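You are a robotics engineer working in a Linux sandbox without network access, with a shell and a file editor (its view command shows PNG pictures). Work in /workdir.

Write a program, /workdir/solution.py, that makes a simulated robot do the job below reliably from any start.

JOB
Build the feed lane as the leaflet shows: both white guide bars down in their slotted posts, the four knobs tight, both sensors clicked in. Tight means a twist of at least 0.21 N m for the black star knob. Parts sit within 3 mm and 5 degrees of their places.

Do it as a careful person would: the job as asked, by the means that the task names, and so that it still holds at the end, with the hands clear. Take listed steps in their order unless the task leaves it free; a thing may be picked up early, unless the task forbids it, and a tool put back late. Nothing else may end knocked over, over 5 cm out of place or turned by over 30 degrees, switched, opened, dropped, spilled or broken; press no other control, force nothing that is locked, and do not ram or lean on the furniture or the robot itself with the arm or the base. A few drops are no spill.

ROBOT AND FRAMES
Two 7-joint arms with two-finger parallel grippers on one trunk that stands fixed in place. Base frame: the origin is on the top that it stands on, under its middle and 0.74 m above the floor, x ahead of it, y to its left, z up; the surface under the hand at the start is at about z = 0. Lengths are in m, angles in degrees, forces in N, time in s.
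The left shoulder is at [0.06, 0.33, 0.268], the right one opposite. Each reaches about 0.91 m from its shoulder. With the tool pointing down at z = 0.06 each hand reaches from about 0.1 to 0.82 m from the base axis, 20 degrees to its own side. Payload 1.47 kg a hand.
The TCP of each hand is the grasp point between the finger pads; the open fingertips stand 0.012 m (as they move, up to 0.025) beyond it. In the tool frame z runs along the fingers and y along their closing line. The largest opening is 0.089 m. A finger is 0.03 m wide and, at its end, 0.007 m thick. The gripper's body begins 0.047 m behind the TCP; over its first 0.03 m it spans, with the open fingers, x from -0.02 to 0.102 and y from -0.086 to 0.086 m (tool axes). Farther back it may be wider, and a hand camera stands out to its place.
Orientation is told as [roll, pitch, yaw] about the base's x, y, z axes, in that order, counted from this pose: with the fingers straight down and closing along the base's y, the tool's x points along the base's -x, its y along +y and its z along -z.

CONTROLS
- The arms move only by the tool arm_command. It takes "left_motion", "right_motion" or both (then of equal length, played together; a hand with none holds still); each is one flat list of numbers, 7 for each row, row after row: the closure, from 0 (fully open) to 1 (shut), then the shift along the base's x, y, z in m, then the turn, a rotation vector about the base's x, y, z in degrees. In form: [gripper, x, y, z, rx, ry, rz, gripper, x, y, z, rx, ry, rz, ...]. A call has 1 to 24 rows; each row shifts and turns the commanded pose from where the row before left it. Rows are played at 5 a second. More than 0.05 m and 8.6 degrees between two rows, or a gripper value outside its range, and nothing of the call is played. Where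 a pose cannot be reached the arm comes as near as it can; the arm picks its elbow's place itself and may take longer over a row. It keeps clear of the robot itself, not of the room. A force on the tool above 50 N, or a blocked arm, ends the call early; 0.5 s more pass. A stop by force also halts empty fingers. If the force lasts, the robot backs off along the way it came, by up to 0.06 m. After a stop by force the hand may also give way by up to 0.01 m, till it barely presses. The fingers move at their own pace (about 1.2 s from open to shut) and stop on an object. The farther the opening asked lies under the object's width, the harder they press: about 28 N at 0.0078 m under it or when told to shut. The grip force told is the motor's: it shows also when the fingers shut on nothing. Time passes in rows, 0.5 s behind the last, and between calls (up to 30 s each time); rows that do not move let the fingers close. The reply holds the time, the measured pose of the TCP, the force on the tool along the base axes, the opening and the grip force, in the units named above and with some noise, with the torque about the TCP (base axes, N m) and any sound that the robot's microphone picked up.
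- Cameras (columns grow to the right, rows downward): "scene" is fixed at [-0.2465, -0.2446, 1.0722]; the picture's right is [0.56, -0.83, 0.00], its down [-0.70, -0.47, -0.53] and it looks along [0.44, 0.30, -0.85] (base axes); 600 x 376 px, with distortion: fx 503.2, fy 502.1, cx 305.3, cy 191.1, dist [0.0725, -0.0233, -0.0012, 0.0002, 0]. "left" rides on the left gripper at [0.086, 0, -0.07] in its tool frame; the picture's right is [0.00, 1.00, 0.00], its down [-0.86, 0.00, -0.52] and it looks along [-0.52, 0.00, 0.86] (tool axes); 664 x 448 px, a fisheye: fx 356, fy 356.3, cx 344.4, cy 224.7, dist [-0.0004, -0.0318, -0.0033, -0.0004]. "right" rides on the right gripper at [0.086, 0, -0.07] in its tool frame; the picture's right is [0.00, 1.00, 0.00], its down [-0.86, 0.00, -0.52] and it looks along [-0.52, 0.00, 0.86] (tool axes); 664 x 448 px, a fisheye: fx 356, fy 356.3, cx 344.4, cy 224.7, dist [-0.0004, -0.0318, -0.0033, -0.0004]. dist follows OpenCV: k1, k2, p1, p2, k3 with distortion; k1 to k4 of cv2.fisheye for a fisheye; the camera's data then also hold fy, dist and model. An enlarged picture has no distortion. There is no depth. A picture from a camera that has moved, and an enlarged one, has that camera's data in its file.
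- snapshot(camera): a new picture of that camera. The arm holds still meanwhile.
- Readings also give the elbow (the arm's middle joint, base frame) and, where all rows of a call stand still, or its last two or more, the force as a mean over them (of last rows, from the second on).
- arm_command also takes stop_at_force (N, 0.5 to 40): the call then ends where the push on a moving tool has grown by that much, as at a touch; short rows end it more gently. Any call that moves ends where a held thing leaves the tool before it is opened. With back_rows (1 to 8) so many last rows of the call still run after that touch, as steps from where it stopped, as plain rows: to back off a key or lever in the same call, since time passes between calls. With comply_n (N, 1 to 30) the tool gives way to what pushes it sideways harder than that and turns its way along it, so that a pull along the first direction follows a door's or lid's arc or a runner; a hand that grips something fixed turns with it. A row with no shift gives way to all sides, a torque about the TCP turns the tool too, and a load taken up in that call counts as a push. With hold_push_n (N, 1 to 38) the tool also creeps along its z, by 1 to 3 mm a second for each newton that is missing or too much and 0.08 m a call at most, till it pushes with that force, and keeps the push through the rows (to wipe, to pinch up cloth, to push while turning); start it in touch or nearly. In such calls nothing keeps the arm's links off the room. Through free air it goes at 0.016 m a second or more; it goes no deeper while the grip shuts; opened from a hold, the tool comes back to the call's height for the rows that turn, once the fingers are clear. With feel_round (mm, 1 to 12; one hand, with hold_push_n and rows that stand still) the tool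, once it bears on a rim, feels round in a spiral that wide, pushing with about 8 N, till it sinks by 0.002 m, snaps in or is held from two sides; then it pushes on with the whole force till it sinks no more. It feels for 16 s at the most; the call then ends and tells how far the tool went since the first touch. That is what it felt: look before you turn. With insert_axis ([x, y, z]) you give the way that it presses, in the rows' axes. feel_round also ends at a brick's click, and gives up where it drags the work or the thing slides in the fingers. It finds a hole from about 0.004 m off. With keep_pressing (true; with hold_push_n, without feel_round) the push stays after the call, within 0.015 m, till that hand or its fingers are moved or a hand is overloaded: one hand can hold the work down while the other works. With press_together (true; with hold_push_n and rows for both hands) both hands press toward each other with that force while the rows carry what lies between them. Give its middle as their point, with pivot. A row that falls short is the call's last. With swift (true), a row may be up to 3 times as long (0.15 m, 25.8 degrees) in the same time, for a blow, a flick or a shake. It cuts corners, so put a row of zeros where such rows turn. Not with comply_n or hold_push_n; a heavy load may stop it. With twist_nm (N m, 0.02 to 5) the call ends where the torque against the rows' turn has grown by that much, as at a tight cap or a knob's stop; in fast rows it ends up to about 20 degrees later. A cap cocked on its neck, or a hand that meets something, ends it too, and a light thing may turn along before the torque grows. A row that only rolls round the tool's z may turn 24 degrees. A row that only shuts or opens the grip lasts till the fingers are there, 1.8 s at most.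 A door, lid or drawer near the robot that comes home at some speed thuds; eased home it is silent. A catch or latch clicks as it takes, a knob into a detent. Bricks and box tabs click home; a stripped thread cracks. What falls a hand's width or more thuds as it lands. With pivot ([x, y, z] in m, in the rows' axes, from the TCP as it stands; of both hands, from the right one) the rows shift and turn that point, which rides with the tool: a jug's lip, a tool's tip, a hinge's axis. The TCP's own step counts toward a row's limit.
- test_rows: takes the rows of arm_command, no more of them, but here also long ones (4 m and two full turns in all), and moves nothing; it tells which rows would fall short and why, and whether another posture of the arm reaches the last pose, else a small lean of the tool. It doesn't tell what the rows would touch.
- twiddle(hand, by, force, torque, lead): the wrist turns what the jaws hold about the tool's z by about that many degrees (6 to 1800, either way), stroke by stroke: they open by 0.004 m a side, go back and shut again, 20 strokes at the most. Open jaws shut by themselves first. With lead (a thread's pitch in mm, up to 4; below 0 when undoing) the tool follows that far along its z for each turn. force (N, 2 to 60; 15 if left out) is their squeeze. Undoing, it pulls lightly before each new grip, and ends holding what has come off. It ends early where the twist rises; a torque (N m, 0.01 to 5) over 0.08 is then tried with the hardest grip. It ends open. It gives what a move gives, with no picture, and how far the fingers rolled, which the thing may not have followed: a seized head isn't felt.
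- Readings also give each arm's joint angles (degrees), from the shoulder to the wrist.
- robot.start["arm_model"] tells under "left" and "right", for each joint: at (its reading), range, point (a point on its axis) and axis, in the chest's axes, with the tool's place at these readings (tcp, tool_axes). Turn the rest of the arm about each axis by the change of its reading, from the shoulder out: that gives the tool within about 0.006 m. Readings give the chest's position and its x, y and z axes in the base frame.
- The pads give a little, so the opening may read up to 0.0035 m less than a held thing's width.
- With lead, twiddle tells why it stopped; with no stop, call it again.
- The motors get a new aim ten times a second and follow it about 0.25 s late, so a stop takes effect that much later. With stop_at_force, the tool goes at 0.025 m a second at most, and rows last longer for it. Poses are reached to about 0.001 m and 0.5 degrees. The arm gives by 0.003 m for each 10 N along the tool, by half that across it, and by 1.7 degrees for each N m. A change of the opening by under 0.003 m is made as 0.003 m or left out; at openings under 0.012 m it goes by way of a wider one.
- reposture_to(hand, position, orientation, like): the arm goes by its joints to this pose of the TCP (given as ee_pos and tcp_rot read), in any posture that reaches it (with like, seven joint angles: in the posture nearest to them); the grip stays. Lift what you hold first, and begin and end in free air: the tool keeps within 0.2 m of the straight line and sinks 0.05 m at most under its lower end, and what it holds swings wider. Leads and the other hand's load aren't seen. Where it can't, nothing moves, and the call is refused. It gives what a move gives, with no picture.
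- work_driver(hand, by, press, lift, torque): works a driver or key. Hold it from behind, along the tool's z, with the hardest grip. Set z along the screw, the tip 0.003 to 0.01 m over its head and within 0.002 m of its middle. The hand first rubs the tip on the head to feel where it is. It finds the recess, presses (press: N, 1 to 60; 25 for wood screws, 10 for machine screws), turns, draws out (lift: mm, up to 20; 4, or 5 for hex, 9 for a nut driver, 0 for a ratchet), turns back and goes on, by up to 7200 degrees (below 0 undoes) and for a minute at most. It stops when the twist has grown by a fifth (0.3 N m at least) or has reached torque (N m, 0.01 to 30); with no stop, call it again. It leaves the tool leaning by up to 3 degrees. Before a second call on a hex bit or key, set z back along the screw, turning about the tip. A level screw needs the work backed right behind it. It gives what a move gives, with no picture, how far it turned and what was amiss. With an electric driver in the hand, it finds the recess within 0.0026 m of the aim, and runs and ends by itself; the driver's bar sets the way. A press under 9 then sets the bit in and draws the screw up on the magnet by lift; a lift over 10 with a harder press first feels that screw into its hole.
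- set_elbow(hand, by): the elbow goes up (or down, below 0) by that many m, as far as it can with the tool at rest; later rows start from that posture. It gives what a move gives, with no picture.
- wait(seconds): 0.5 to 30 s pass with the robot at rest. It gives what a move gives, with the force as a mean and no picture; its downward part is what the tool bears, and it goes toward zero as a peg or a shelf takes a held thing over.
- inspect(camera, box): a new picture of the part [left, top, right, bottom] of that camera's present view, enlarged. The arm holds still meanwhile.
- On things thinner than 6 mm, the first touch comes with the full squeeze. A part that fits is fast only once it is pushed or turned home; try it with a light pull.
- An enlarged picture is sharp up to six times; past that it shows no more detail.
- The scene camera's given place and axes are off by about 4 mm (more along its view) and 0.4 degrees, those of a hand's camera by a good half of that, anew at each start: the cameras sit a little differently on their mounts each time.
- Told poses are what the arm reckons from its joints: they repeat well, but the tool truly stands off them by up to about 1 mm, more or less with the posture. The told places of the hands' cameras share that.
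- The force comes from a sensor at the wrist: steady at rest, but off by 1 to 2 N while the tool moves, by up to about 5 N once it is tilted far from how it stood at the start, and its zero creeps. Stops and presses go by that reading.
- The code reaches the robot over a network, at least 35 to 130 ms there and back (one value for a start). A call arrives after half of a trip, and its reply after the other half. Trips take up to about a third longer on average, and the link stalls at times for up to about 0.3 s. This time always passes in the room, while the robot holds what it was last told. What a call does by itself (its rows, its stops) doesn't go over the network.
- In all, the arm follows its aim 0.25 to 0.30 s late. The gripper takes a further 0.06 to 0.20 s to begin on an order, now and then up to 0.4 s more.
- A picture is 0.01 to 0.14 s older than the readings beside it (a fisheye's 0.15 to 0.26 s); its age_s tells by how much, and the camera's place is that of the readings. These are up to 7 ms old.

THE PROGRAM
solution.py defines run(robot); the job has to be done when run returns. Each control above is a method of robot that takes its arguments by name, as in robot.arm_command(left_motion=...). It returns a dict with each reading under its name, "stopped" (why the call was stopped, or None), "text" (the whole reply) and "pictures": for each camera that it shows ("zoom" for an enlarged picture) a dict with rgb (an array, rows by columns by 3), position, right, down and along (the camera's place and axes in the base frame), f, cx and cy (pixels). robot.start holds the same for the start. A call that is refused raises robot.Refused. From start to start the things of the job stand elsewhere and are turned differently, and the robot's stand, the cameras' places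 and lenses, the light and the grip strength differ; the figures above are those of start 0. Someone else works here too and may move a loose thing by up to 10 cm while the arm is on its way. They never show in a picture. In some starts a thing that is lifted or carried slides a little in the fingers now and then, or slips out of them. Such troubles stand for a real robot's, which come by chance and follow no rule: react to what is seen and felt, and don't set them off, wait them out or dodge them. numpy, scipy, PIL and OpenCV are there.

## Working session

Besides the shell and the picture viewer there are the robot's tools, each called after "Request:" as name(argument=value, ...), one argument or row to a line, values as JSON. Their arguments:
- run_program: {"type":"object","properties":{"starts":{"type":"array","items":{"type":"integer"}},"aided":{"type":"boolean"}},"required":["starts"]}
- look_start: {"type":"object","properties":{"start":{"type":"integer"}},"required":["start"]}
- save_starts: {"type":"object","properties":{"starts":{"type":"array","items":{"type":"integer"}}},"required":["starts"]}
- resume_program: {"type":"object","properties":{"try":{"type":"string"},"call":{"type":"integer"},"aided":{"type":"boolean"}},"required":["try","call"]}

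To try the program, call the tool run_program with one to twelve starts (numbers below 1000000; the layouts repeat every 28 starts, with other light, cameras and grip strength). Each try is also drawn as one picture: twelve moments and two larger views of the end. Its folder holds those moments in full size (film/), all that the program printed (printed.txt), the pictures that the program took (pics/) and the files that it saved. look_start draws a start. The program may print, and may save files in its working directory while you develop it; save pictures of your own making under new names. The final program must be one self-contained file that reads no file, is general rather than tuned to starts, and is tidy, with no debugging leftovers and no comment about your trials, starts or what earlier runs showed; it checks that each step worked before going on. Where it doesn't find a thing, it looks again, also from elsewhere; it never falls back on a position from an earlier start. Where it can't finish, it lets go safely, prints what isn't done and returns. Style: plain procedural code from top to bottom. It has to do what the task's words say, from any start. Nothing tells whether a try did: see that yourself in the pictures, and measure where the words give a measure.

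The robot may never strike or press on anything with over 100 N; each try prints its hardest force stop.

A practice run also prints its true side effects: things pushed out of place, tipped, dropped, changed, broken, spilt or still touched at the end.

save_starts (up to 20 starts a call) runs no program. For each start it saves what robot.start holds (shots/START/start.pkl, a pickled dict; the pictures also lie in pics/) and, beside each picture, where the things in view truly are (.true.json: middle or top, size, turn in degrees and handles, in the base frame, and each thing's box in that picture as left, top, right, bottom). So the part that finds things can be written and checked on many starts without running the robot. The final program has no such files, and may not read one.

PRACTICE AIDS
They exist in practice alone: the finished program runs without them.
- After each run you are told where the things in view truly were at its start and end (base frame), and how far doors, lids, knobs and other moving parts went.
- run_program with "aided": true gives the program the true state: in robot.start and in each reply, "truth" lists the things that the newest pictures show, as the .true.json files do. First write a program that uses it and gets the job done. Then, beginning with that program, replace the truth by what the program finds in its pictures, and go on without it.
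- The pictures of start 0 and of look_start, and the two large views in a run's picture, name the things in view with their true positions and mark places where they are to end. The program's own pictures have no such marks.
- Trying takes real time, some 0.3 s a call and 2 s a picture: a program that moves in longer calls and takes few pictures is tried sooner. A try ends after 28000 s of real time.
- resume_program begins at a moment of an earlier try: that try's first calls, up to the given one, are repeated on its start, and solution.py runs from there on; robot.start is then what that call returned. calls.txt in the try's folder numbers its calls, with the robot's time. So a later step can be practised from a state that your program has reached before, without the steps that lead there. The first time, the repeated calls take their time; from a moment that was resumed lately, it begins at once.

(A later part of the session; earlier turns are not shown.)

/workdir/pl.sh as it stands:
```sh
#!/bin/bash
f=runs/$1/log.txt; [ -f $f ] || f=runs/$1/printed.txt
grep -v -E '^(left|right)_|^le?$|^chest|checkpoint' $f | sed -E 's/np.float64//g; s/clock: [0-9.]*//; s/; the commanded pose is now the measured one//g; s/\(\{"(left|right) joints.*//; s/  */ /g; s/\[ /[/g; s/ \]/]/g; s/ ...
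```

```bash
cd /workdir && cat src/g_parts.py src/e_see.py
```

```text
# ------------------------------------------------------------------ keeping track of the parts

COUNTS = {"bar": 2, "strip": 2, "bridge": 2, "block": 1, "holder": 1, "post": 4, "sensor": 2, "knob": 4}
# The least colour score and edge support at which a thing counts as seen.
BELIEF = {"bar": (0.55, 0.55), "strip": (0.6, 0.55), "bridge": (0.5, 0.5), "block": (0.5, 0.45),
          "holder": (0.6, 0.46), "post": (0.5, 0.38), "sensor": (0.65, 0.1), "knob": (0.72, 0.25)}
LAYER = 0.16        # nothing on the bench but the leaflet is higher


def held_by(part):
    return next((hand for hand in HANDS if cell.held[hand] is part), None)


def place_of(part):
    return tcp(held_by(part)) @ part.grip if held_by(part) else part.pose


def known_things(*without):
    return [(PLATE, cell.plate), (LEAFLET, cell.leaflet)] + \
        [(SHAPES[part.kind], place_of(part)) for part in cell.parts if not any(part is w for w in without)]


def obstacles(without=None):
    return cell.fixed + [(part.pose, SHAPES[part.kind].half) for part in cell.parts
                         if part is not without and not held_by(part)]


def travel_boxes():
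    return [cell.fixed[0], box((-0.3, -2, 0), (1, 2, LAYER))]


def corners_of(kind, T):
    return carry(T, BOX_CORNERS * SHAPES[kind].half)


def filling(kind):
    """Spheres that fill a thing, in its own frame."""
    half = SHAPES[kind].half
    radius = half.min()
    steps = [np.linspace(radius - h, h - radius, int(np.ceil((h - radius) / radius)) + 1) for h in half]
    points = np.stack(np.meshgrid(*steps), axis=-1).reshape(-1, 3)
    return np.c_[points, np.full(len(points), radius)]


def load_spheres(kind, grip):
    spheres = filling(kind)
    return np.c_[carry(grip, spheres[:, :3]), spheres[:, 3]]


def present_gripper(hand):
    part = cell.held[hand]
    return hand_spheres(finger_gap(hand), load_spheres(part.kind, part.grip) if part else None)


def room_for(kind, T, boxes):
    """The gap between a thing at pose T and the nearest of the boxes."""
    spheres = filling(kind)
    return (box_gaps(carry(T, spheres[:, :3]), boxes) - spheres[:, 3]).min()


def loose(kind=None):
    return [part for part in cell.parts if part.seat is None and not held_by(part) and kind in (None, part.kind)]


def forget(part):
    """Drops a part from what is known; the next search begins where it was."""
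    cell.lost[part.kind], cell.lost_at = place_of(part), place_of(part)[:2, 3] - cell.plate[:2, 3]
    cell.parts = [p for p in cell.parts if p is not part]
    cell.held = {hand: None if held is part else held for hand, held in cell.held.items()}


def rest_spread(kind, T, slack):
    """How far a resting thing's pose may be from the expected one; what has fallen on the plate may lie askew."""
    lift, tilt = (0.004, 4) if over_plate(T[:3, 3]) else (0.0008, 1.5) if fallen(kind, T) else (0.0005, 0.2)
    return slack, slack, lift, tilt, tilt, 1 + 30 * slack / SHAPES[kind].span


def candidates(picture, kind, closer=None):
    """The things of one kind that the picture shows and that are not known yet."""
    form, things = SHAPES[kind], known_things()
    slack = 0.002 + 0.003 * picture.pose[2, 3]
    for found in suggestions(picture, kind, things):
        best, fits = max(score for score, _ in found), []
        for score, T in found:
            # The plate's pockets shine like a fallen post.
            least = 0.72 if kind == "post" and (fallen(kind, T) or over_plate(T[:3, 3])) else BELIEF[kind][0]
            if score > max(best - 0.3 if kind == "sensor" else best - 0.2, least):
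                fit = refit(form, seated_in_holder(kind, T, picture), [closer or picture], things, rest_spread(kind, T, slack), 12)
                fit.score = score
                boxes = [(p.pose, SHAPES[p.kind].half) for p in loose() if (kind, p.kind) != ("sensor", "holder")]
                most_doubt, most_overlap = (0.002, 0.008) if over_plate(T[:3, 3]) else (0.0012, 0.004)
                if fit.support > BELIEF[kind][1] and max(fit.doubt[:2]) < most_doubt and \
                        room_for(kind, fit.pose, boxes + cell.fixed) > -most_overlap:
                    fits.append(fit)
        if fits:
            fit = max(fits, key=lambda fit: fit.support + 0.5 * fit.score)
            fit.pose = as_toppled(kind, fit.pose)
            yield fit


def as_toppled(kind, T):
    """Of the poses in which a fallen post or block looks the same, the one with its top away from where it was lost."""
    if kind == "knob" or not fallen(kind, T):
        return T
    away = T[:3, 3] - carry(cell.lost[kind], (0, 0, -0.05))
    return max((T @ pose(turn=(turn, 0, 0)) for turn in range(0, 360, 180 if kind == "post" else 90)),
               key=lambda A: A[:2, 2] @ away[:2])


def seated_in_holder(kind, T, picture):
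    """A sensor that stands in the holder is higher than on the bench, so nearer to the camera."""
    for holder in loose("holder") if kind == "sensor" and T[2, 2] > 0.9 else ():
        if room_for(kind, T, [(holder.pose, SHAPES["holder"].half)]) < -0.013:
            toward = picture.pose[:3, 3] - carry(T, (0, 0, 0.02))
            return nudged(T, toward / toward[2] * 0.005)
    return T


def notice(picture):
    """Adds the things that are new in the picture."""
    for kind in COUNTS:
        for fit in candidates(picture, kind):
            log("new", kind, fit.pose[:3, 3], fit.score, fit.support)  # dbg
            doubtful = kind == "sensor" or kind in cell.lost and (SHAPES[kind].falls or over_plate(fit.pose[:3, 3]))
            cell.parts.append(SimpleNamespace(kind=kind, pose=fit.pose, seat=None, fast=False, sure=not doubtful))


def make_sure(part):
    """Looks straight down on a part whose way of lying a far view does not tell."""
    def middle(T):
        return outline_points(part.kind, T)[1].mean(axis=0)

    picture = view_from_above(middle(part.pose), 0.3)
    forget(part)
    if picture:
        around = max(SHAPES[part.kind].span, 0.05) * BOX_CORNERS[:4] * (1, 1, 0)
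        for fit in candidates(picture, part.kind, enlargement(picture.hand, middle(part.pose) + around)):
            if norm((middle(fit.pose) - middle(part.pose))[:2]) < 0.05:
                log("sure", part.kind, fit.pose[:3, 3], fit.pose[:3, 2], fit.score, fit.support)  # dbg
                cell.parts.append(SimpleNamespace(kind=part.kind, pose=fit.pose, seat=None, fast=False, sure=True))
        notice(picture)


def missing():
    return [kind for kind, count in COUNTS.items() if sum(part.kind == kind for part in cell.parts) < count]


def survey(wanted, everywhere=True):
    """Looks where a thing was lost, then over the whole bench, then again from other places,
    until all things of the wanted kinds are known."""
    first = [(0.18, 0.15), (0.25, 0.42), (0.05, 0.42), (-0.12, 0.42), (-0.12, 0.15),
             (-0.12, -0.15), (0.18, -0.15), (0.25, -0.42), (0.05, -0.42), (-0.12, -0.42)]
    further = [(x, side * y) for side in (1, -1) for y in (0.0, 0.28, 0.55) for x in (0.3, 0.12, -0.03, -0.2)]
    views = [] if cell.lost_at is None else [(*cell.lost_at, 0.4)] + [(*(cell.lost_at + 0.08 * c), 0.34) for c in CORNERS]
    views += [(*p, 0.48) for p in first if everywhere] + [(*p, 0.34) for p in further if everywhere]
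    for view in views + [None]:
        for part in loose():
            if not part.sure and part.kind in wanted and not (view and set(missing()) & set(wanted)):
                make_sure(part)
        if not view or not set(missing()) & set(wanted):
            break
        picture = view_from_above(carry(cell.plate, (*view[:2], 0)), view[2])
        if picture:
            keep([picture], "survey", "plate", cell.plate)  # dbg
            notice(picture)
    cell.lost, cell.lost_at = {kind: T for kind, T in cell.lost.items() if kind in missing()}, None


def calibrate():
    """Finds how each hand's camera sits on its mount by looking at the plate from several sides."""
    for hand, side in zip(HANDS, (1, -1)):
        pictures = []
        for y, yaw in ((0.13, -70), (0.13, 70), (0.0, 0), (-0.13, 0)):
            point = carry(cell.plate, (0, side * y, PLATE_TOP))
            if aim_camera(hand, point, 0.33, yaws_near(yaw)[:5]):
                around = np.vstack([BOX_CORNERS[:4] * (0.085, 0.08, 0), BOX_CORNERS[4:] * (0.055, 0.04, 0.13)])
                pictures.append(enlargement(hand, point + around))
        cell.mount[hand], plate, used = solve_mount(pictures)
        log("mount", hand, cell.mount[hand][:3, 3] * 1000, plate[:3, 3], used)  # dbg
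        if used < 2:
            raise Trouble(f"the {hand} camera could not be calibrated")
        set_plate(plate)


# ------------------------------------------------------------------ pictures

def camera_pose(hand, data):
    """The camera's pose; its place is reckoned from the TCP, so that seeing and moving share one frame."""
    T = np.eye(4)
    T[:3] = np.array([data["right"], data["down"], data["along"], carry(tcp(hand), cell.camera_place[hand])]).T
    return T @ cell.mount[hand]


def read_picture(hand, data):
    """A hand camera's picture, with the camera's corrected pose and what of the robot is in the way."""
    gap = finger_gap(hand)
    return SimpleNamespace(
        hand=hand, rgb=np.asarray(data["rgb"], np.float32), pose=camera_pose(hand, data), tool=tcp(hand),
        f=np.array([data["f"], data.get("fy", data["f"])]), middle=np.array([data["cx"], data["cy"]]),
        fisheye=data.get("dist"), spheres=np.vstack([cell.mast] + [present_spheres(h, False)[0] for h in HANDS]),
        fingers=[(FINGER, tcp(hand) @ pose((0, side * (gap / 2 + 0.006), tip_reach(gap) - 0.029))) for side in (-1, 1)],
        slopes=None, colours=None)


def snapshot(hand):
    return read_picture(hand, cell.robot.snapshot(camera=hand)["pictures"][hand])


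def lens_at(hand, tool):
    """The hand's camera as it would stand with the tool at that pose."""
    lens = cell.lens[hand]
    return SimpleNamespace(**{**vars(lens), "pose": tool @ inv(lens.tool) @ lens.pose})


def enlargement(hand, points):
    """An enlarged picture that covers the points."""
    height, width = cell.lens[hand].rgb.shape[:2]
    pixels = np.clip(project(lens_at(hand, tcp(hand)), points), 0, (width, height))
    size = np.clip(np.ptp(pixels, axis=0).max() + 20, 120, height)
    corner = np.clip((pixels.min(axis=0) + pixels.max(axis=0) - size) / 2, 0, (width - size, height - size))
    box = [int(v) for v in (*corner, *(corner + size))]
    return read_picture(hand, cell.robot.inspect(camera=hand, box=box)["pictures"]["zoom"])


def project(picture, points):
    local = (np.asarray(points) - picture.pose[:3, 3]) @ picture.pose[:3, :3]
    if picture.fisheye is None:
        return local[..., :2] / np.maximum(local[..., 2:], 1e-3) * picture.f + picture.middle
    off = norm(local[..., :2], axis=-1, keepdims=True) + 1e-12
    angle = np.arctan2(off, local[..., 2:])
    bent = np.where(angle < 1.2, angle * np.polyval([*picture.fisheye[::-1], 1], angle ** 2), 9)
    return local[..., :2] / off * bent * picture.f + picture.middle


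def sample(image, pixels):
    """The image at pixels (rows x columns x 2); zero outside it."""
    return cv2.remap(image, np.clip(pixels, -9, 9999).astype(np.float32), None, cv2.INTER_LINEAR)


def behind_solid(points, eye, planes):
    """Which points a convex solid hides from the eye."""
    here, there = points @ planes[:, :3].T - planes[:, 3], planes[:, :3] @ eye - planes[:, 3]
    crossing = here / np.where(here == there, 1e-12, here - there)
    enter = np.where(here > 0, np.where(there > 0, 9, crossing), 0).max(axis=1)
    return enter < np.where((here <= 0) & (there > 0), crossing, 1).min(axis=1)


def behind_spheres(points, eye, spheres):
    spheres = spheres[norm(spheres[:, :3] - eye, axis=1) > spheres[:, 3] + 0.014]
    rays, toward = points - eye, spheres[:, :3] - eye
    along = np.clip(unit(rays) @ toward.T, 0, norm(rays, axis=1, keepdims=True))
    return ((toward ** 2).sum(axis=1) - 2 * along * (unit(rays) @ toward.T) + along ** 2 < spheres[:, 3] ** 2).any(axis=1)


def hidden(points, eye, things):
    """Which points the things, each a (shape, pose), hide from the eye."""
    mask = np.zeros(len(points), bool)
    for form, T in things:
        near = norm(np.cross(unit(points - eye), T[:3, 3] - eye), axis=1) < form.span
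        for planes in form.solids if near.any() else ():
            mask[near] |= behind_solid(carry(inv(T), points[near]), carry(inv(T), eye), planes)
    return mask


def visible_edges(picture, form, T, things):
    """Places and steps, in the shape's frame, of the edge samples that the picture can show."""
    eye = picture.pose[:3, 3]
    points, steps, radii = form.edges[:, :3], form.edges[:, 3:6], form.edges[:, 6:7]
    points = points + radii * unit(np.cross(steps, carry(inv(T), eye) - points))
    pixels = project(picture, carry(T, points))
    keep = ((pixels > 4) & (pixels < np.array(picture.rgb.shape[1::-1]) - 5)).all(axis=1)
    placed = carry(T, points[keep])
    keep[keep] = ~(behind_spheres(placed, eye, picture.spheres) |
                   hidden(placed, eye, [(form, T), *things, *picture.fingers]))
    return points[keep], steps[keep]


def edge_candidates(picture, pixels, normals, reach):
    """Offsets (pixels) and strengths of the clearest brightness or colour steps across each sample."""
    if picture.slopes is None:
        smooth = cv2.GaussianBlur(picture.rgb, (0, 0), 1.0)
        picture.slopes = [cv2.Sobel(smooth, -1, *d, scale=1 / 8) for d in ((1, 0), (0, 1))] + [smooth.mean(axis=2)]
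    offsets = np.arange(-reach, reach + 1.0)
    gx, gy, level = (sample(image, pixels[:, None] + offsets[:, None] * normals[:, None]) for image in picture.slopes)
    nx, ny = normals[:, None, None, 0], normals[:, None, None, 1]
    across, along = norm(gx * nx + gy * ny, axis=2), norm(gy * nx - gx * ny, axis=2)
    before, here, after = across[:, :-2], across[:, 1:-1], across[:, 2:]
    contrast = (np.maximum(across - along - 0.5, 0) / (level + 25))[:, 1:-1] * (here > before) * (here >= after)
    where = offsets[1:-1] + np.clip((before - after) / np.minimum(2 * (before - 2 * here + after), -1e-6), -1, 1)
    best = np.argsort(-contrast, axis=1)[:, :4]
    contrast = np.take_along_axis(contrast, best, axis=1)
    return np.take_along_axis(where, best, axis=1), contrast / (contrast + 0.03)


def measure(form, pictures, place, values, spread, reach, things):
    """For each visible edge sample: how it moves with the values, where steps lie near it (both
    in m), their strengths, the sample's weight and the size of a pixel there."""
    rows = []
    for picture in pictures:
        T = place(values)
        points, steps = visible_edges(picture, form, T, things)
        if not len(points):
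            continue
        pixels = project(picture, carry(T, points))
        tangents = project(picture, carry(T, points + steps)) - pixels
        normals = unit(tangents) @ [[0, 1], [-1, 0]]
        grain = norm(carry(T, points) - picture.pose[:3, 3], axis=1) / picture.f[0]
        moves = [((project(picture, carry(place(values + d), points)) - pixels) * normals).sum(axis=1)
                 for d in 0.01 * np.diag(spread)]
        where, strength = edge_candidates(picture, pixels, normals, int(min(reach / np.median(grain), 70)) + 4)
        rows.append((100 * np.transpose(moves) * grain[:, None], where * grain[:, None], strength,
                     np.minimum(norm(tangents, axis=1) / 5, 1), grain))
    return [np.concatenate(column) for column in zip(*rows)]


def fit_edges(form, pictures, place, spread, reach, things=(), starts=24):
    """Fits values, expected near zero within `spread`, so that the shape at place(values)
    lies on the edges in the pictures. Also tells what share of its visible edges is borne out (edges that alone
    fix a value count more), that share among the edges that fix each value, and how doubtful each value remains."""
    spread = np.array(spread, float)
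    values, support = np.zeros(len(spread)), 0.0
    for reach, starts in ((reach, starts), (reach / 4, 1), (0.0005, 1)):
        seen = measure(form, pictures, place, values, spread, reach, things)
        if not seen or seen[3].sum() < 4:
            return values, 0.0, 0 * spread, spread
        moves, where, strength, weight, grain = seen
        finest = np.maximum(0.7 * grain, 0.00015)
        trust = weight * min(0.3, 60 / weight.sum())
        guesses = cell.rng.normal(size=(starts, len(spread))) * (np.arange(starts) > 0)[:, None]
        for widths in np.geomspace(reach / 4 / (1 + 2 * (np.arange(starts) % 3)), 0.0001, 10):
            width = np.maximum(widths[:, None], finest)[..., None]
            misses = where - (guesses @ moves.T)[..., None]
            match = strength * np.exp(-0.5 * (misses / width) ** 2)
            share = match / (match.sum(axis=2, keepdims=True) + 0.25) * trust[:, None] / width ** 2
            stiffness = (moves.T * share.sum(axis=2)[:, None]) @ moves + np.eye(len(spread))
            pull = (share * misses).sum(axis=2) @ moves - guesses - values / spread
            guesses = guesses + np.linalg.solve(stiffness, pull[..., None])[..., 0]
        full = (moves.T * trust / finest ** 2) @ moves + np.eye(len(spread))
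        leverage = weight * ((moves @ inv(full)) * moves).sum(axis=1) / finest ** 2
        supports = match.max(axis=2) @ (weight / weight.sum() + leverage / leverage.sum()) / 2
        best = np.argmax(supports - 0.002 * ((guesses + values / spread) ** 2).sum(axis=1))
        values, support = values + guesses[best] * spread, supports[best]
    fixing = moves.T ** 2 * trust / finest ** 2
    shares = (fixing @ match[best].max(axis=1) + 1) / (fixing.sum(axis=1) + 1)
    return values, support, shares, spread * np.sqrt(np.diag(inv(stiffness[best])))
```

```bash
cd /workdir && ls runs | tr '\n' ' ' && grep -n "def refit" -A22 src/f_find.py && for k in strip block post bar bridge knob sensor; do echo -n "$k: "; for r in $(ls -d runs/02[5-8]_* | sed 's#runs/##'); do ./pl.sh $r | grep "seat $k" | sed -E 's/.*\] ([0-9.]+) \[[^]]*\]$/\1/'; done | sort -n | awk '{a[NR]=$1} END{printf "n=%d low: ",NR; for(i=1;i<=10;i++) printf "%s ",a[i]; print " med",a[int(NR/2)]}'; done
```

```text
002_start1 003_start0 004_start0 005_start0 006_start0 007_start4 008_start4 009_start4 010_start4 011_start4 012_start0 012_start6 013_start1 013_start10 013_start11 013_start12 013_start13 013_start2 013_start3 013_start4 013_start5 013_start7 013_start8 013_start9 014_start1 014_start11 014_start5 015_start0 015_start1 015_start12 015_start5 015_start6 015_start7 016_start4 017_start0 017_start10 017_start3 017_start4 017_start8 017_start9 018_start1 018_start11 018_start12 018_start13 018_start2 018_start28 018_start31 018_start37 018_start4 018_start5 018_start6 018_start7 019_start28 020_start28 021_start1 021_start12 021_start13 021_start14 021_start15 021_start16 021_start17 021_start18 021_start19 021_start28 021_start6 021_start7 022_start0 023_start13 023_start16 023_start17 023_start19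 023_start6 023_start7 024_start0 024_start11 024_start13 024_start3 024_start5 024_start8 025_start20 025_start21 025_start22 025_start23 025_start24 025_start25 025_start26 025_start27 025_start34 025_start35 025_start41 025_start44 026_start25 027_start4 027_start9 028_start29 028_start31 028_start36 028_start37 028_start38 028_start39 028_start45 028_start51 028_start53 028_start56 028_start63 028_start69 137:def refit(form, T, pictures, things, spread=(0.003, 0.003, 0.0005, 0.2, 0.2, 3), starts=24, frame=None):
138-    """The pose near T at which the shape fits the pictures best. The spread of the shifts and turns
139-    counts along the axes of `frame`; if there is none, along the base's axes through T."""
140-    frame = pose(T[:3, 3]) if frame is None else frame
141-    reach = 2.5 * (max(spread[:3]) + np.radians(max(spread[3:])) * min(form.span, 0.05) / 2)
142-    spread, fits = [*spread, 8][:7 if form.spins and len(form.spins) > 1 else 6], []
143-    for spin in form.spins or (0,):
144-        def place(v):
145-            return frame @ pose(v[:3], v[3:6]) @ inv(frame) @ T @ flat(yaw=spin + v[6:].sum())
146-
147-        values, support, shares, doubt = fit_edges(form, pictures, place, spread, reach, things, starts)
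148-        fits.append(SimpleNamespace(pose=place(values), support=support, shares=shares, doubt=doubt))
149-    fit = max(fits, key=lambda f: f.support)
150-    if form.spins:
151-        fit.pose[:3, :3] = Rotation.align_vectors([fit.pose[:3, 2]], [T[:3, 2]])[0].as_matrix() @ T[:3, :3]
152-    return fit
153-
154-
155-def aim_camera(hand, point, distance, yaws):
156-    """Brings the hand's camera to where it sees the point from above; tells whether it could."""
157-    outward = (point - cell.arms[hand].points[0]) * (1, 1, 0)
158-    side = np.cross((0, 0, 1), unit(outward)) * (1 if norm(outward) < 0.4 else -1)
159-    boxes, routes = [(T, half + TRAVEL_ROOM) for T, half in travel_boxes()], []
strip: n=47 low: .63 .634 .635 .642 .647 .649 .652 .653 .655 .656  med .697
block: n=25 low: .301 .561 .564 .564 .576 .586 .586 .599 .603 .604  med .607
post: n=92 low: .381 .408 .41 .416 .418 .423 .423 .425 .429 .429  med .564
bar: n=44 low: .749 .753 .755 .759 .777 .78 .788 .789 .797 .798  med .819
bridge: n=44 low: .545 .551 .552 .559 .58 .583 .589 .59 .59 .591  med .618
knob: n=178 low: .454 .46 .493 .498 .501 .504 .505 .506 .508 .509  med .565
sensor: n=82 low: .469 .479 .479 .481 .481 .487 .489 .495 .496 .503  med .545grep: runs/026_start25/printed.txt: No such file or directory
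grep: runs/026_start25/printed.txt: No such file or directory
grep: runs/026_start25/printed.txt: No such file or directory
grep: runs/026_start25/printed.txt: No such file or directory
grep: runs/026_start25/printed.txt: No such file or directory
grep: runs/026_start25/printed.txt: No such file or directory
grep: runs/026_start25/printed.txt: No such file or directory
```

```bash
cd /workdir && cat src/h_plan.py
```

```text
# ------------------------------------------------------------------ planning grasps

ORDER = ("strip", "block", "post", "bar", "bridge", "knob", "sensor")
CLEAR_HEIGHT = LAYER + 0.03
ALL_ROUND = range(0, 360, 30)
SYMMETRIES = {"post": (0,), "knob": ALL_ROUND, "sensor": ALL_ROUND}
# Ways to hold a part for fitting: its kind, the turns about its z at which the fingers close on it, its width there,
# the tool's tilts, where the fingertips go (along the tool's x, and up), and a cost.
GRIPS = [("strip", (0, 180), 0.018, (0, 15, -15), (0.04, -0.002), 0),
         ("block", (90, 270), 0.0216, (0, 15, -15), (0, 0.013), 0),
         ("block", (0, 180), 0.0536, (30, -30, 45, -45), (0, 0.012), 0),
         ("post", (0, 180), 0.034, (0, 15, -15, 30, -30), (0, 0.022), 0),
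         ("post", (90, 270), 0.04, (15, -15, 30, -30), (0, 0.022), 2),      # a tilted pad spans the slot
         ("bar", (0, 180), 0.0216, (0, 15, -15), (0, 0.013), 0),
         ("bridge", (90, 270), 0.044, (0, 15, -15), (0, -0.004), 0),
         ("knob", ALL_ROUND, 0.03, (0,), (0, -0.004), 0),
         ("sensor", ALL_ROUND, 0.021, (0, 45, -45, 55, -55), (0, 0.005), 0)]


def seats(kind):
    """Where the parts of a kind belong, in the plate's frame."""
    middle = POCKET_FLOOR + SHAPES[kind].half[2]
    post_top = POCKET_FLOOR + 2 * SHAPES["post"].half[2]
    bridge_top = post_top + 2 * SHAPES["bridge"].half[2]
    return {"strip": [flat(x, 0, middle, 90) for x in (-0.02, 0.02)],
            "block": [flat(0, -0.165, middle, 90)],
            "post": [flat(x, y, middle, -90 * np.sign(y)) for x, y in CORNERS * (0.052, 0.159)],
            "bar": [flat(x, 0, PLATE_TOP + SHAPES["bar"].half[2], 90) for x in (0.052, -0.052)],
            "bridge": [flat(0, y, (post_top + bridge_top) / 2, 90) for y in (-0.166, 0.166)],
            "knob": [flat(x, y, bridge_top + SHAPES["knob"].half[2]) for x, y in STUDS],
            "sensor": [flat(0, y, bridge_top + 0.003) for y in (-0.166, 0.166)]}[kind]


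def tilted_tool(tips, tilt, width):
    """The tool with its fingertips at a point, closing along y and tilted about that line."""
    return pose(tips, (0, tilt, 0)) @ DOWN @ pose((0, 0, -tip_reach(width)))


def seat_grasps(kind):
    """Ways to hold a part while it is fitted, as poses of the tool in the part's frame."""
    found = []
    for _, turns, width, tilts, (along, height), cost in (grip for grip in GRIPS if grip[0] == kind):
        for tilt, turn in product(tilts, turns):
            if kind == "sensor":        # the pads stay off the flange
                tips = (0, 0, height - 0.001 * bool(tilt) + 0.0077 * abs(np.tan(np.radians(tilt))))
            else:                       # the pads' lower corner stays at one height
                tips = (-along, 0, height + 0.0135 * abs(np.sin(np.radians(tilt))))
            found.append(SimpleNamespace(tool=flat(yaw=turn) @ tilted_tool(tips, tilt, width), width=width, cost=cost))
    return found


def bench_grasps(kind, rest):
    """Ways to hold a thing that rests at that pose, for moving it about the bench."""
    half, found = SHAPES[kind].half, []
    round_about_z = SHAPES[kind].spins and abs(rest[2, 2]) > 0.9
    for T in [rest @ flat(yaw=turn) for turn in (range(0, 180, 30) if round_about_z else (0,))]:
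        top = T[2, 3] + np.abs(T[2, :3]) @ half
        height = max(top - 0.03, max(2 * T[2, 3] - top, 0) + 0.0025)
        for axis in (1,) if round_about_z else range(3):
            width = 2 * half[axis]
            if width > 0.07 or abs(T[2, axis]) > 0.3 or (kind, axis) == ("post", 0) and abs(T[2, 2]) > 0.9:
                continue
            heading = np.degrees(np.arctan2(T[1, axis], T[0, axis]))
            holds = list(product(range(-60, 61, 15), (0,), (0, 0.007, -0.007), (height,)))
            if kind == "strip":     # only an end of it may stand clear of the plate; rolling it takes a shallow hold
                holds += product((0, 15, -15), (0,), (0, 0.11, -0.11, 0.119, -0.119), (height, top - 0.0065))
            if kind == "post" and fallen(kind, T):      # a steep tilt is possible only near its ends
                holds += product((30, -30, 45, -45, 60, -60), (0,), (0.025, -0.025), (height,))
            if kind == "sensor" and not round_about_z and axis < 2:     # the hand may also lean round its axis
                holds += product((0, 10, -10), (20, -20), (0, 0.007, -0.007), (0.0088,))
            for turn, (tilt, roll, aside, level) in product((90, -90), holds):
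                lean = np.sin(np.radians(tilt))
                tips = (aside - (0.012 if kind == "knob" else 0.008) * lean, 0, level + 0.0135 * abs(lean) - T[2, 3])
                tool = inv(rest) @ flat(*T[:3, 3], heading + turn) @ pose(turn=(roll, 0, 0)) @ tilted_tool(tips, tilt, width)
                if (box_gaps(carry(tool, HOUSING[:, :3]), [(pose(), half)]) - HOUSING[:, 3]).min() > 0.004:
                    found.append(SimpleNamespace(tool=tool, width=width, cost=100 * (abs(aside) + level - height) + 20 * width))
    return found


def slant_of(T):
    return np.degrees(np.arccos(np.clip(-T[2, 2], -1, 1)))


def backed(T, distance):
    return T @ pose((0, 0, -distance))


def cleared(T, spheres):
    """T raised until the spheres, given in its frame, are over everything on the bench."""
    return raised(T, max(CLEAR_HEIGHT - (carry(T, spheres[:, :3])[:, 2] - spheres[:, 3]).min(), 0.002))


def hand_room(poses, gripper, boxes, guard=True):
    """The least gap that the hand keeps on its way through the poses; it may skim the bench.
    The guard round the robot's columns holds for the hand, not for its load."""
    steps = [poses[0]] + [T for A, B in zip(poses, poses[1:]) for T in between(A, B, 0.012, 5)]
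    middles, radii = np.array([carry(T, gripper[:, :3]) for T in steps]), gripper[:, 3]
    columns = np.vstack([cell.mast] + [arm.spheres[arm.links == 0] for arm in cell.arms.values()])
    own = sphere_gap(middles, guarded(gripper), columns[:, :3], columns[:, 3]).min() - SELF_ROOM if guard else 1
    return min((box_gaps(middles, boxes) - radii).min(), 10 * (middles[..., 2] - radii).min(), own)


def setbacks(hand, move):
    """How often this move has gone wrong before."""
    differences = [apart(T, move.tool) for failed, T in cell.setbacks if failed == hand]
    return sum(distance < 0.03 and angle < 20 for distance, angle in differences)


def strain(hand, move):
    """Grows as a move comes too near to the shoulder or to the end of the arm's reach, and with each setback."""
    distances = wrist_reach(hand, move)
    return np.inf if distances.max() > 0.72 else \
        30 * max(distances.max() - 0.6, 0.25 - distances.min(), 0) + distances.mean() + 4 * setbacks(hand, move)


def near_boxes(part, T):
    return [(B, half) for B, half in obstacles(part) if box_gaps(T[None, :3, 3], [(B, half + (0, 0, 1))])[0] < 0.4]


def lookout(start, points):
    """The nearest pose, level with `start`, from which the hand's camera has the points in view."""
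    poses = [nudged(start, unit(start[:3, 0] * (1, 1, 0)) * shift) for shift in np.arange(0, 0.11, 0.015)]
    return next((T for T in poses if project(lens_at(HANDS[0], T), points)[:, 1].min() > 20), poses[-1])


def pick_move(part, grasp, T, skew):
    """How the hand looks at a part at pose T, comes to it and leaves with it; None if it has no room.
    With a skew, the closing fingers turn the part by that many degrees."""
    tool, span = nudged(T, turn=(0, 0, skew)) @ grasp.tool, grasp.width + 0.0007 * abs(skew)
    if slant_of(tool) > (32 if skew else 62):
        return None
    load, boxes = load_spheres(part.kind, inv(grasp.tool)), near_boxes(part, tool)
    spares = (0.018, 0.012, 0.008, 0.005)[:4 if part.kind == "strip" else 3]
    if hand_room([tool], hand_spheres(span + spares[-1]), boxes) < 0.0015:
        return None
    for spare, back in product(spares, (0.04, 0.11)):
        gripper, out = hand_spheres(span + spare), backed(tool, back)
        start, loaded = cleared(out, gripper), np.vstack([gripper, load])
        room = hand_room([start, out, tool], gripper, boxes)
        if room < (0.0015 if spare < 0.01 else 0.004):
            continue
        lifts = [raised(tool, 0.01), cleared(tool, loaded)]
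        if slant_of(tool) > 5 and min(hand_room(lifts, gripper, boxes), hand_room(lifts, load, boxes, False)) < 0.001:
            lifts = [lifts[0], raised(out, 0.01), cleared(out, loaded)]
            if hand_room(lifts, load, boxes, False) < 0.001:
                continue
        return SimpleNamespace(poses=[lookout(start, corners_of(part.kind, T)), start, out, tool, *lifts], tool=tool,
                               gap=span + spare, grasp=grasp, skew=skew, boxes=boxes, routes={},
                               cost=grasp.cost + abs(skew) / 5 + slant_cost(tool) - 200 * min(room, 0.012) - 50 * spare)
    return None


def place_move(part, grasp, T):
    """How the hand sets a part down at pose T and leaves it; None if it has no room."""
    tool = T @ grasp.tool
    if slant_of(tool) > 62:
        return None
    gripper, boxes = hand_spheres(grasp.width + 0.008), near_boxes(part, tool)
    start = cleared(tool, np.vstack([gripper, load_spheres(part.kind, inv(grasp.tool))]))
    poses = [start, tool, backed(tool, 0.04), cleared(backed(tool, 0.04), gripper)]
    room = hand_room(poses, gripper, boxes)
    return None if room < 0.001 else SimpleNamespace(poses=poses, tool=tool, gap=grasp.width + 0.008, goal=T, boxes=boxes,
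                                                     routes={}, cost=slant_cost(tool) - 100 * min(room, 0.012))


def slant_cost(tool):
    return slant_of(tool) / 15 + (slant_of(tool) / 30) ** 2


def route_of(hand, move, near=None):
    if hand not in move.routes:
        move.routes[hand] = plan_route(hand, move, near)
    return move.routes[hand]


def easiest(options, tries=30):
    """The routes of the option (cost, hand, moves) that is cheapest with the arm's postures counted in, or None."""
    def least_cost(option):
        cost, hand, moves = option
        return cost + sum(getattr(move.routes[hand], "cost", np.inf) for move in moves if hand in move.routes)

    best, least = None, np.inf
    for _ in range(min(tries, len(options))):
        options = sorted(options, key=least_cost)
        _, hand, moves = option = options.pop(0)
        if least_cost(option) >= least - 0.5:
            break
        routes = [route_of(hand, moves[0])]
        routes += [route_of(hand, move, routes[0].way[-1]) for move in moves[1:] if routes[0]]
        if least_cost(option) < least:
            best, least = routes, least_cost(option)
    return best


def picks_of(part, grasps, T):
    """The hands and moves that can take a part from pose T, the easiest first."""
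    skews = (0, 15, -15, 30, -30, 45, -45) if part.kind == "sensor" and T[2, 2] < 0.9 else (0,)
    moves = filter(None, (pick_move(part, grasp, T, skew) for grasp, skew in product(grasps, skews) if not skew or grasp.width < 0.03))
    options = [(move.cost + strain(hand, move), hand, move) for move in moves for hand in HANDS if setbacks(hand, move) < 2]
    return sorted((option for option in options if np.isfinite(option[0])), key=lambda option: option[0])


def turned_copies(kind, T):
    return [T @ flat(yaw=turn) for turn in SYMMETRIES.get(kind, (0, 180))]


def plan_transfer(part, picks, goals, tries=30):
    """The easiest of the picks after which the same hand can set the part down at one of the goals."""
    options = []
    for cost, hand, pick in picks:
        for place in filter(None, (place_move(part, pick.grasp, goal) for goal in goals)):
            turn = apart(pick.tool, place.tool)[1]
            options.append((cost + place.cost + strain(hand, place) + turn / 200, hand, (pick, place)))
    routes = easiest(options, tries)
    return routes and SimpleNamespace(route=routes[0], goals=goals, cost=sum(route.cost for route in routes))


def plan_fitting(part, T, seat, tries=30):
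    return plan_transfer(part, picks_of(part, seat_grasps(part.kind), T), turned_copies(part.kind, seat), tries)


def free_spots(part, target, boxes):
    """Places on the bench that are clear of the boxes, those between the arms and toward the target first."""
    xs, ys = np.arange(0.13, cell.wall_x - 0.14, 0.015), cell.plate[1, 3] + np.arange(-0.54, 0.55, 0.015)
    points = np.stack(np.meshgrid(xs, ys, [0.005]), axis=-1).reshape(-1, 3)
    room = box_gaps(points, boxes) - np.sort(SHAPES[part.kind].half)[1 - (part.kind == "bar")]
    columns = np.array([(0.03, 0, 0)] + [arm.points[0] * (1, 1, 0) for arm in cell.arms.values()])
    crowding = np.maximum(0.2 - norm(points[:, None] - columns, axis=2).min(axis=1), 0)
    cost = np.abs(points[:, 1] - target[1] / 3) + 0.3 * np.abs(points[:, 0] - 0.3) + 2 * crowding - 5 * np.minimum(room, 0.07)
    chosen, (spacing, count) = [], (0.04, 80) if SHAPES[part.kind].span > 0.1 else (0.08, 10)      # long things fit at few
    for k in np.argsort(cost):
        if room[k] > 0.02 and len(chosen) < count and all(norm(points[k, :2] - c) > spacing for c in chosen):
            chosen.append(points[k, :2])
    return chosen


def levelled(part):
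    """How a part would rest on the bench with the side down that it has down now."""
    up = np.argmax(np.abs(part.pose[2, :3]))
    level = Rotation.align_vectors([np.sign(part.pose[2, up]) * np.array([0, 0, 1])], [part.pose[:3, up]])[0]
    return nudged(part.pose, (0, 0, SHAPES[part.kind].half[up]) - part.pose[:3, 3], level.as_rotvec(degrees=True))


def free_poses(part, target, rests=None, keep_out=()):
    """Poses on free bench in these rests, or else upright and as the part rests now. They keep off the robot's columns
    and the places where things were lost."""
    rests = rests or SHAPES[part.kind].rests[:1] + [levelled(part)] * int(part.pose[2, 2] < 0.9)
    columns = [(pose(arm.points[0] * (1, 1, 0)), np.array([0.07, 0.07, 0.3])) for arm in cell.arms.values()]
    boxes = obstacles(part) + columns + [box((-0.12, -0.055, 0), (0.08, 0.055, 0.3)), *keep_out]
    boxes += [(pose(T[:3, 3] * (1, 1, 0)), np.array([0.08, 0.08, 0.1])) for T in cell.lost.values()]
    poses = [flat(*spot, 0, yaw) @ rest for spot in free_spots(part, target, boxes)
             for rest in rests for yaw in (0, 90, 180, 270, 45, 135, 225, 315)]
    return [T for T in poses if room_for(part.kind, T, boxes) > 0.018 and
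            (np.abs(corners_of(part.kind, T)[:, :2] - cell.bench.mean(axis=0)) < np.ptp(cell.bench, axis=0) / 2).all()]


def reachable_picks(part, T):
    """Yields a few different picks that can be made of a part that rests at pose T."""
    counts = {}
    for option in picks_of(part, seat_grasps(part.kind) + bench_grasps(part.kind, T), T)[:160]:
        _, hand, move = option
        sort = hand, T[2, 2] < 0.9 and move.grasp.tool[2, 2] < -0.4
        if counts.get(sort, 0) < 3 and route_of(hand, move):
            counts[sort] = counts.get(sort, 0) + 1 / max(route_of(hand, move).cost - 1, 1)
            yield option


def can_take(part, T):
    return any(reachable_picks(part, T))


def at_its_turn(planner, part, *arguments):
    """Plans for the time when all the kinds that come before this part are fitted."""
    parts, earlier = cell.parts, ORDER[:ORDER.index(part.kind)]
    cell.parts = [p for p in parts if p.kind not in earlier] + \
        [SimpleNamespace(kind=kind, pose=cell.plate @ T, seat=n) for kind in earlier for n, T in enumerate(seats(kind))]
    plan = planner(part, *arguments)
    cell.parts = parts
    return plan


def plan_relay(part, seat, keep_out):
    """A transfer to a place on the bench from which the part can go to its seat; its cost counts both ways."""
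    picks, plans = list(reachable_picks(part, part.pose)), []
    for T in free_poses(part, seat[:3, 3], None, keep_out) if picks else ():
        plan = plan_transfer(part, picks, [T], 10)
        onward = plan and at_its_turn(plan_fitting, part, T, seat, 4)
        if onward:
            plan.cost += onward.cost + (T[2, 2] < 0.9)
            plans.append(plan)
            if min(p.cost for p in plans) < 1 + len(plans):
                break
    return min(plans, key=lambda p: p.cost, default=None)


def can_right(part, T):
    """Whether a part that lies at pose T is easy to take in a hold in which it can be stood up."""
    upright = [flat(*T[:2, 3], 0, yaw) @ SHAPES[part.kind].rests[0] for yaw in (0, 90, 180, 270)]
    grasps = [grasp for grasp in bench_grasps(part.kind, T) if any(place_move(part, grasp, goal) for goal in upright)]
    return any(getattr(route_of(hand, move), "cost", np.inf) < 3 for _, hand, move in picks_of(part, grasps, T)[:4])


def plan_righting(part, seat):
    """A transfer that stands a fallen part up; failing that, one that lays it where that can be done.
    An upturned knob is first laid on its side; a strip is tipped over its edge."""
    form, best, least = SHAPES[part.kind], None, np.inf
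    picks = picks_of(part, seat_grasps(part.kind) + bench_grasps(part.kind, part.pose), part.pose)
    if part.kind == "strip":
        rests = [lying(0.014, (37 * np.sign(part.pose[2, 1]), 0, 0))]
    else:
        rests = [form.falls[0] if part.pose[2, 2] < -0.9 else form.rests[0], levelled(part)]
    for rest, drawback in zip(rests, (0, 12)):
        if least > drawback + 2:
            goals = free_poses(part, seat[:3, 3], [rest])
            if abs(rest[2, 2]) < 0.7:
                goals = islice((T for T in goals if can_right(part, T)), 4)
            if part.pose[2, 2] < -0.9 and not drawback:
                goals = (copy for T in goals for copy in turned_copies(part.kind, T))
            suited = sorted(picks, key=lambda option: option[0] + slant_cost(rest @ option[2].grasp.tool))
            plan = plan_transfer(part, suited[:40], list(goals)[:48], 80)
            if plan and plan.cost + drawback < least:
                best, least = plan, plan.cost + drawback
    return best


def slides(part, boxes):
    """Free straight ways for a low part to slide, the most promising first; a strip slides only lengthwise."""
    here, found = room_for(part.kind, part.pose, boxes), []
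    lengthwise = [yaw_of(part.pose) + way + skew for way in (0, 180) for skew in (0, 2, -2, 3.5, -3.5)]
    ways = (np.arange(0.015, 0.15, 0.01), lengthwise) if part.kind == "strip" else (np.arange(0.03, 0.15, 0.023), range(0, 360, 15))
    for length, heading in product(*ways):
        shift = length * flat(yaw=heading)[:3, 0]
        rooms = [room_for(part.kind, nudged(part.pose, k * shift), boxes) for k in np.linspace(0.1, 1, 10)]
        if min(rooms) > min(here, 0.004) - 0.001:
            found.append((0.2 * length - min(rooms[-1], 0.04), heading, shift))
    return [option[1:] for option in sorted(found, key=lambda option: option[0])]


def push_starts(part, heading, boxes):
    """Where the shut fingers can stand behind a part to push it that way: a cost, the pose and the gap to the part.
    They push with the flat of a finger or, if need be, their edges; near the bench or, if need be, from over the plate."""
    gripper, steps, body = hand_spheres(0), np.arange(0.18, 0, -0.002), [(part.pose, SHAPES[part.kind].half)]
    inward, found = flat(yaw=heading)[:3, 0], []

    def gaps(T):
        return box_gaps(carry(T, gripper[:, :3]) - steps[:, None, None] * inward, body) - gripper[:, 3]

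    riding = 10 * norm(np.cross(inward, part.pose[:3, 2])) * (part.kind == "sensor")       # up its round side
    manners = [(90, 0.003, 0), (0, 0.003, 2), (90, PLATE_TOP + 0.0025, 3 + riding)][:1 if part.kind == "strip" else 3]
    for (side, level, cost), flip, lean, tilt in product(manners, (0, 180), (0, 20, -20, 40, -40), (0, 20, -20, 40, -40, 55, -55)):
        tool = flat(*part.pose[:2, 3], 0, heading + side + flip) @ pose(turn=(lean, 0, 0)) @ pose(turn=(0, tilt, 0)) @ DOWN
        if slant_of(tool) > 57 or part.kind == "strip" and lean and tilt:       # a corner would steer it aside
            continue
        tool = raised(tool, level - (carry(tool, gripper[:, :3])[:, 2] - gripper[:, 3]).min())
        tool = nudged(tool, -tool[:3, 2] * (1, 1, 0) * (level + 0.009 - tool[2, 3]) / tool[2, 2])
        for aside in 0.004 * np.array([0, 1, -1, 2, -2, 3, -3]):
            T = nudged(tool, aside * np.cross(inward, (0, 0, 1)))
            touch, sphere = next(iter(np.argwhere(gaps(T) < 0)), (0, 0))
            start = min(np.cumprod(gaps(backed(T, back)).min(axis=1) > 0.003).sum() for back in (0, 0.015, 0.03, 0.045)) - 1
            if start < 0 or not 0 < touch - start < 16 or gripper[sphere, 2] < -0.01:
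                break
            T = nudged(T, -inward * steps[start])
            if hand_room([T], gripper, boxes) > 0.002:
                found.append((cost + slant_cost(T) + 100 * abs(aside), T, steps[start] - steps[touch] + 0.003))
                break
    return found


def push_move(tool, shift, boxes):
    """How the shut fingers come down to a pose, go on by a shift and leave; None if they have no room."""
    gripper, out = hand_spheres(0), backed(tool, 0.045)
    poses = [cleared(out, gripper), out, tool, *(nudged(T, shift) for T in (tool, out, cleared(out, gripper)))]
    return None if hand_room(poses, gripper, boxes) < 0.002 else SimpleNamespace(
        poses=poses, tool=tool, gap=0, boxes=boxes, routes={})


def plan_push(part):
    """A route to push a low part over the bench to where it can be taken, or None."""
    boxes, starts, best, least = near_boxes(part, part.pose), {}, None, np.inf
    low = corners_of(part.kind, part.pose)[:, 2].max() < 0.043
    for tried, (heading, shift) in enumerate(slides(part, boxes) if low else ()):
        if least < 4 + tried / 3:
            break
        if heading not in starts:
            starts[heading] = push_starts(part, heading, boxes)
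        moves = [(cost, push_move(T, shift + gap * unit(shift), boxes)) for cost, T, gap in starts[heading]]
        options = [(cost + strain(hand, move), hand, (move,))
                   for cost, move in moves if move for hand in HANDS if not setbacks(hand, move)]
        pick = options and next(reachable_picks(part, nudged(part.pose, shift)), None)
        routes = pick and easiest(options, 60)
        if routes:
            cost = next(c for c, move in moves if move is routes[0].move) / 2 + routes[0].cost + route_of(*pick[1:]).cost
            if cost < least:
                best, least = routes[0], cost
    return best


def plan_reach(part, height, gap, tilts=(0,), swing=0):
    """A route that takes the TCP down on a fitted part's axis, till the fingertips are at a height over its middle,
    with room to swing that far each way."""
    options = []
    for yaw, tilt in product(range(0, 360, 15), tilts):
        tool = part.pose @ flat(yaw=yaw) @ tilted_tool((0, 0, height + 0.0135 * abs(np.sin(np.radians(tilt)))), tilt, gap)
        tool[:2, 3] = part.pose[:2, 3]
        poses = [cleared(tool, hand_spheres(gap))] + [nudged(tool, turn=(0, 0, k * swing)) for k in (0, 1, -1)]
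        move = SimpleNamespace(poses=poses, tool=tool, gap=gap, boxes=near_boxes(part, tool), routes={})
        if hand_room(poses, hand_spheres(gap), move.boxes) > 0.001:
            options += [(strain(hand, move) + slant_cost(tool) + apart(tcp(hand), tool)[0] +
                         apart(tcp(hand), tool)[1] / 200, hand, (move,)) for hand in HANDS]
    routes = easiest(options, 100)
    if not routes:
        cell.setbacks = []
        raise Trouble(f"the {part.kind} cannot be reached on its seat")
    return routes[0]
```

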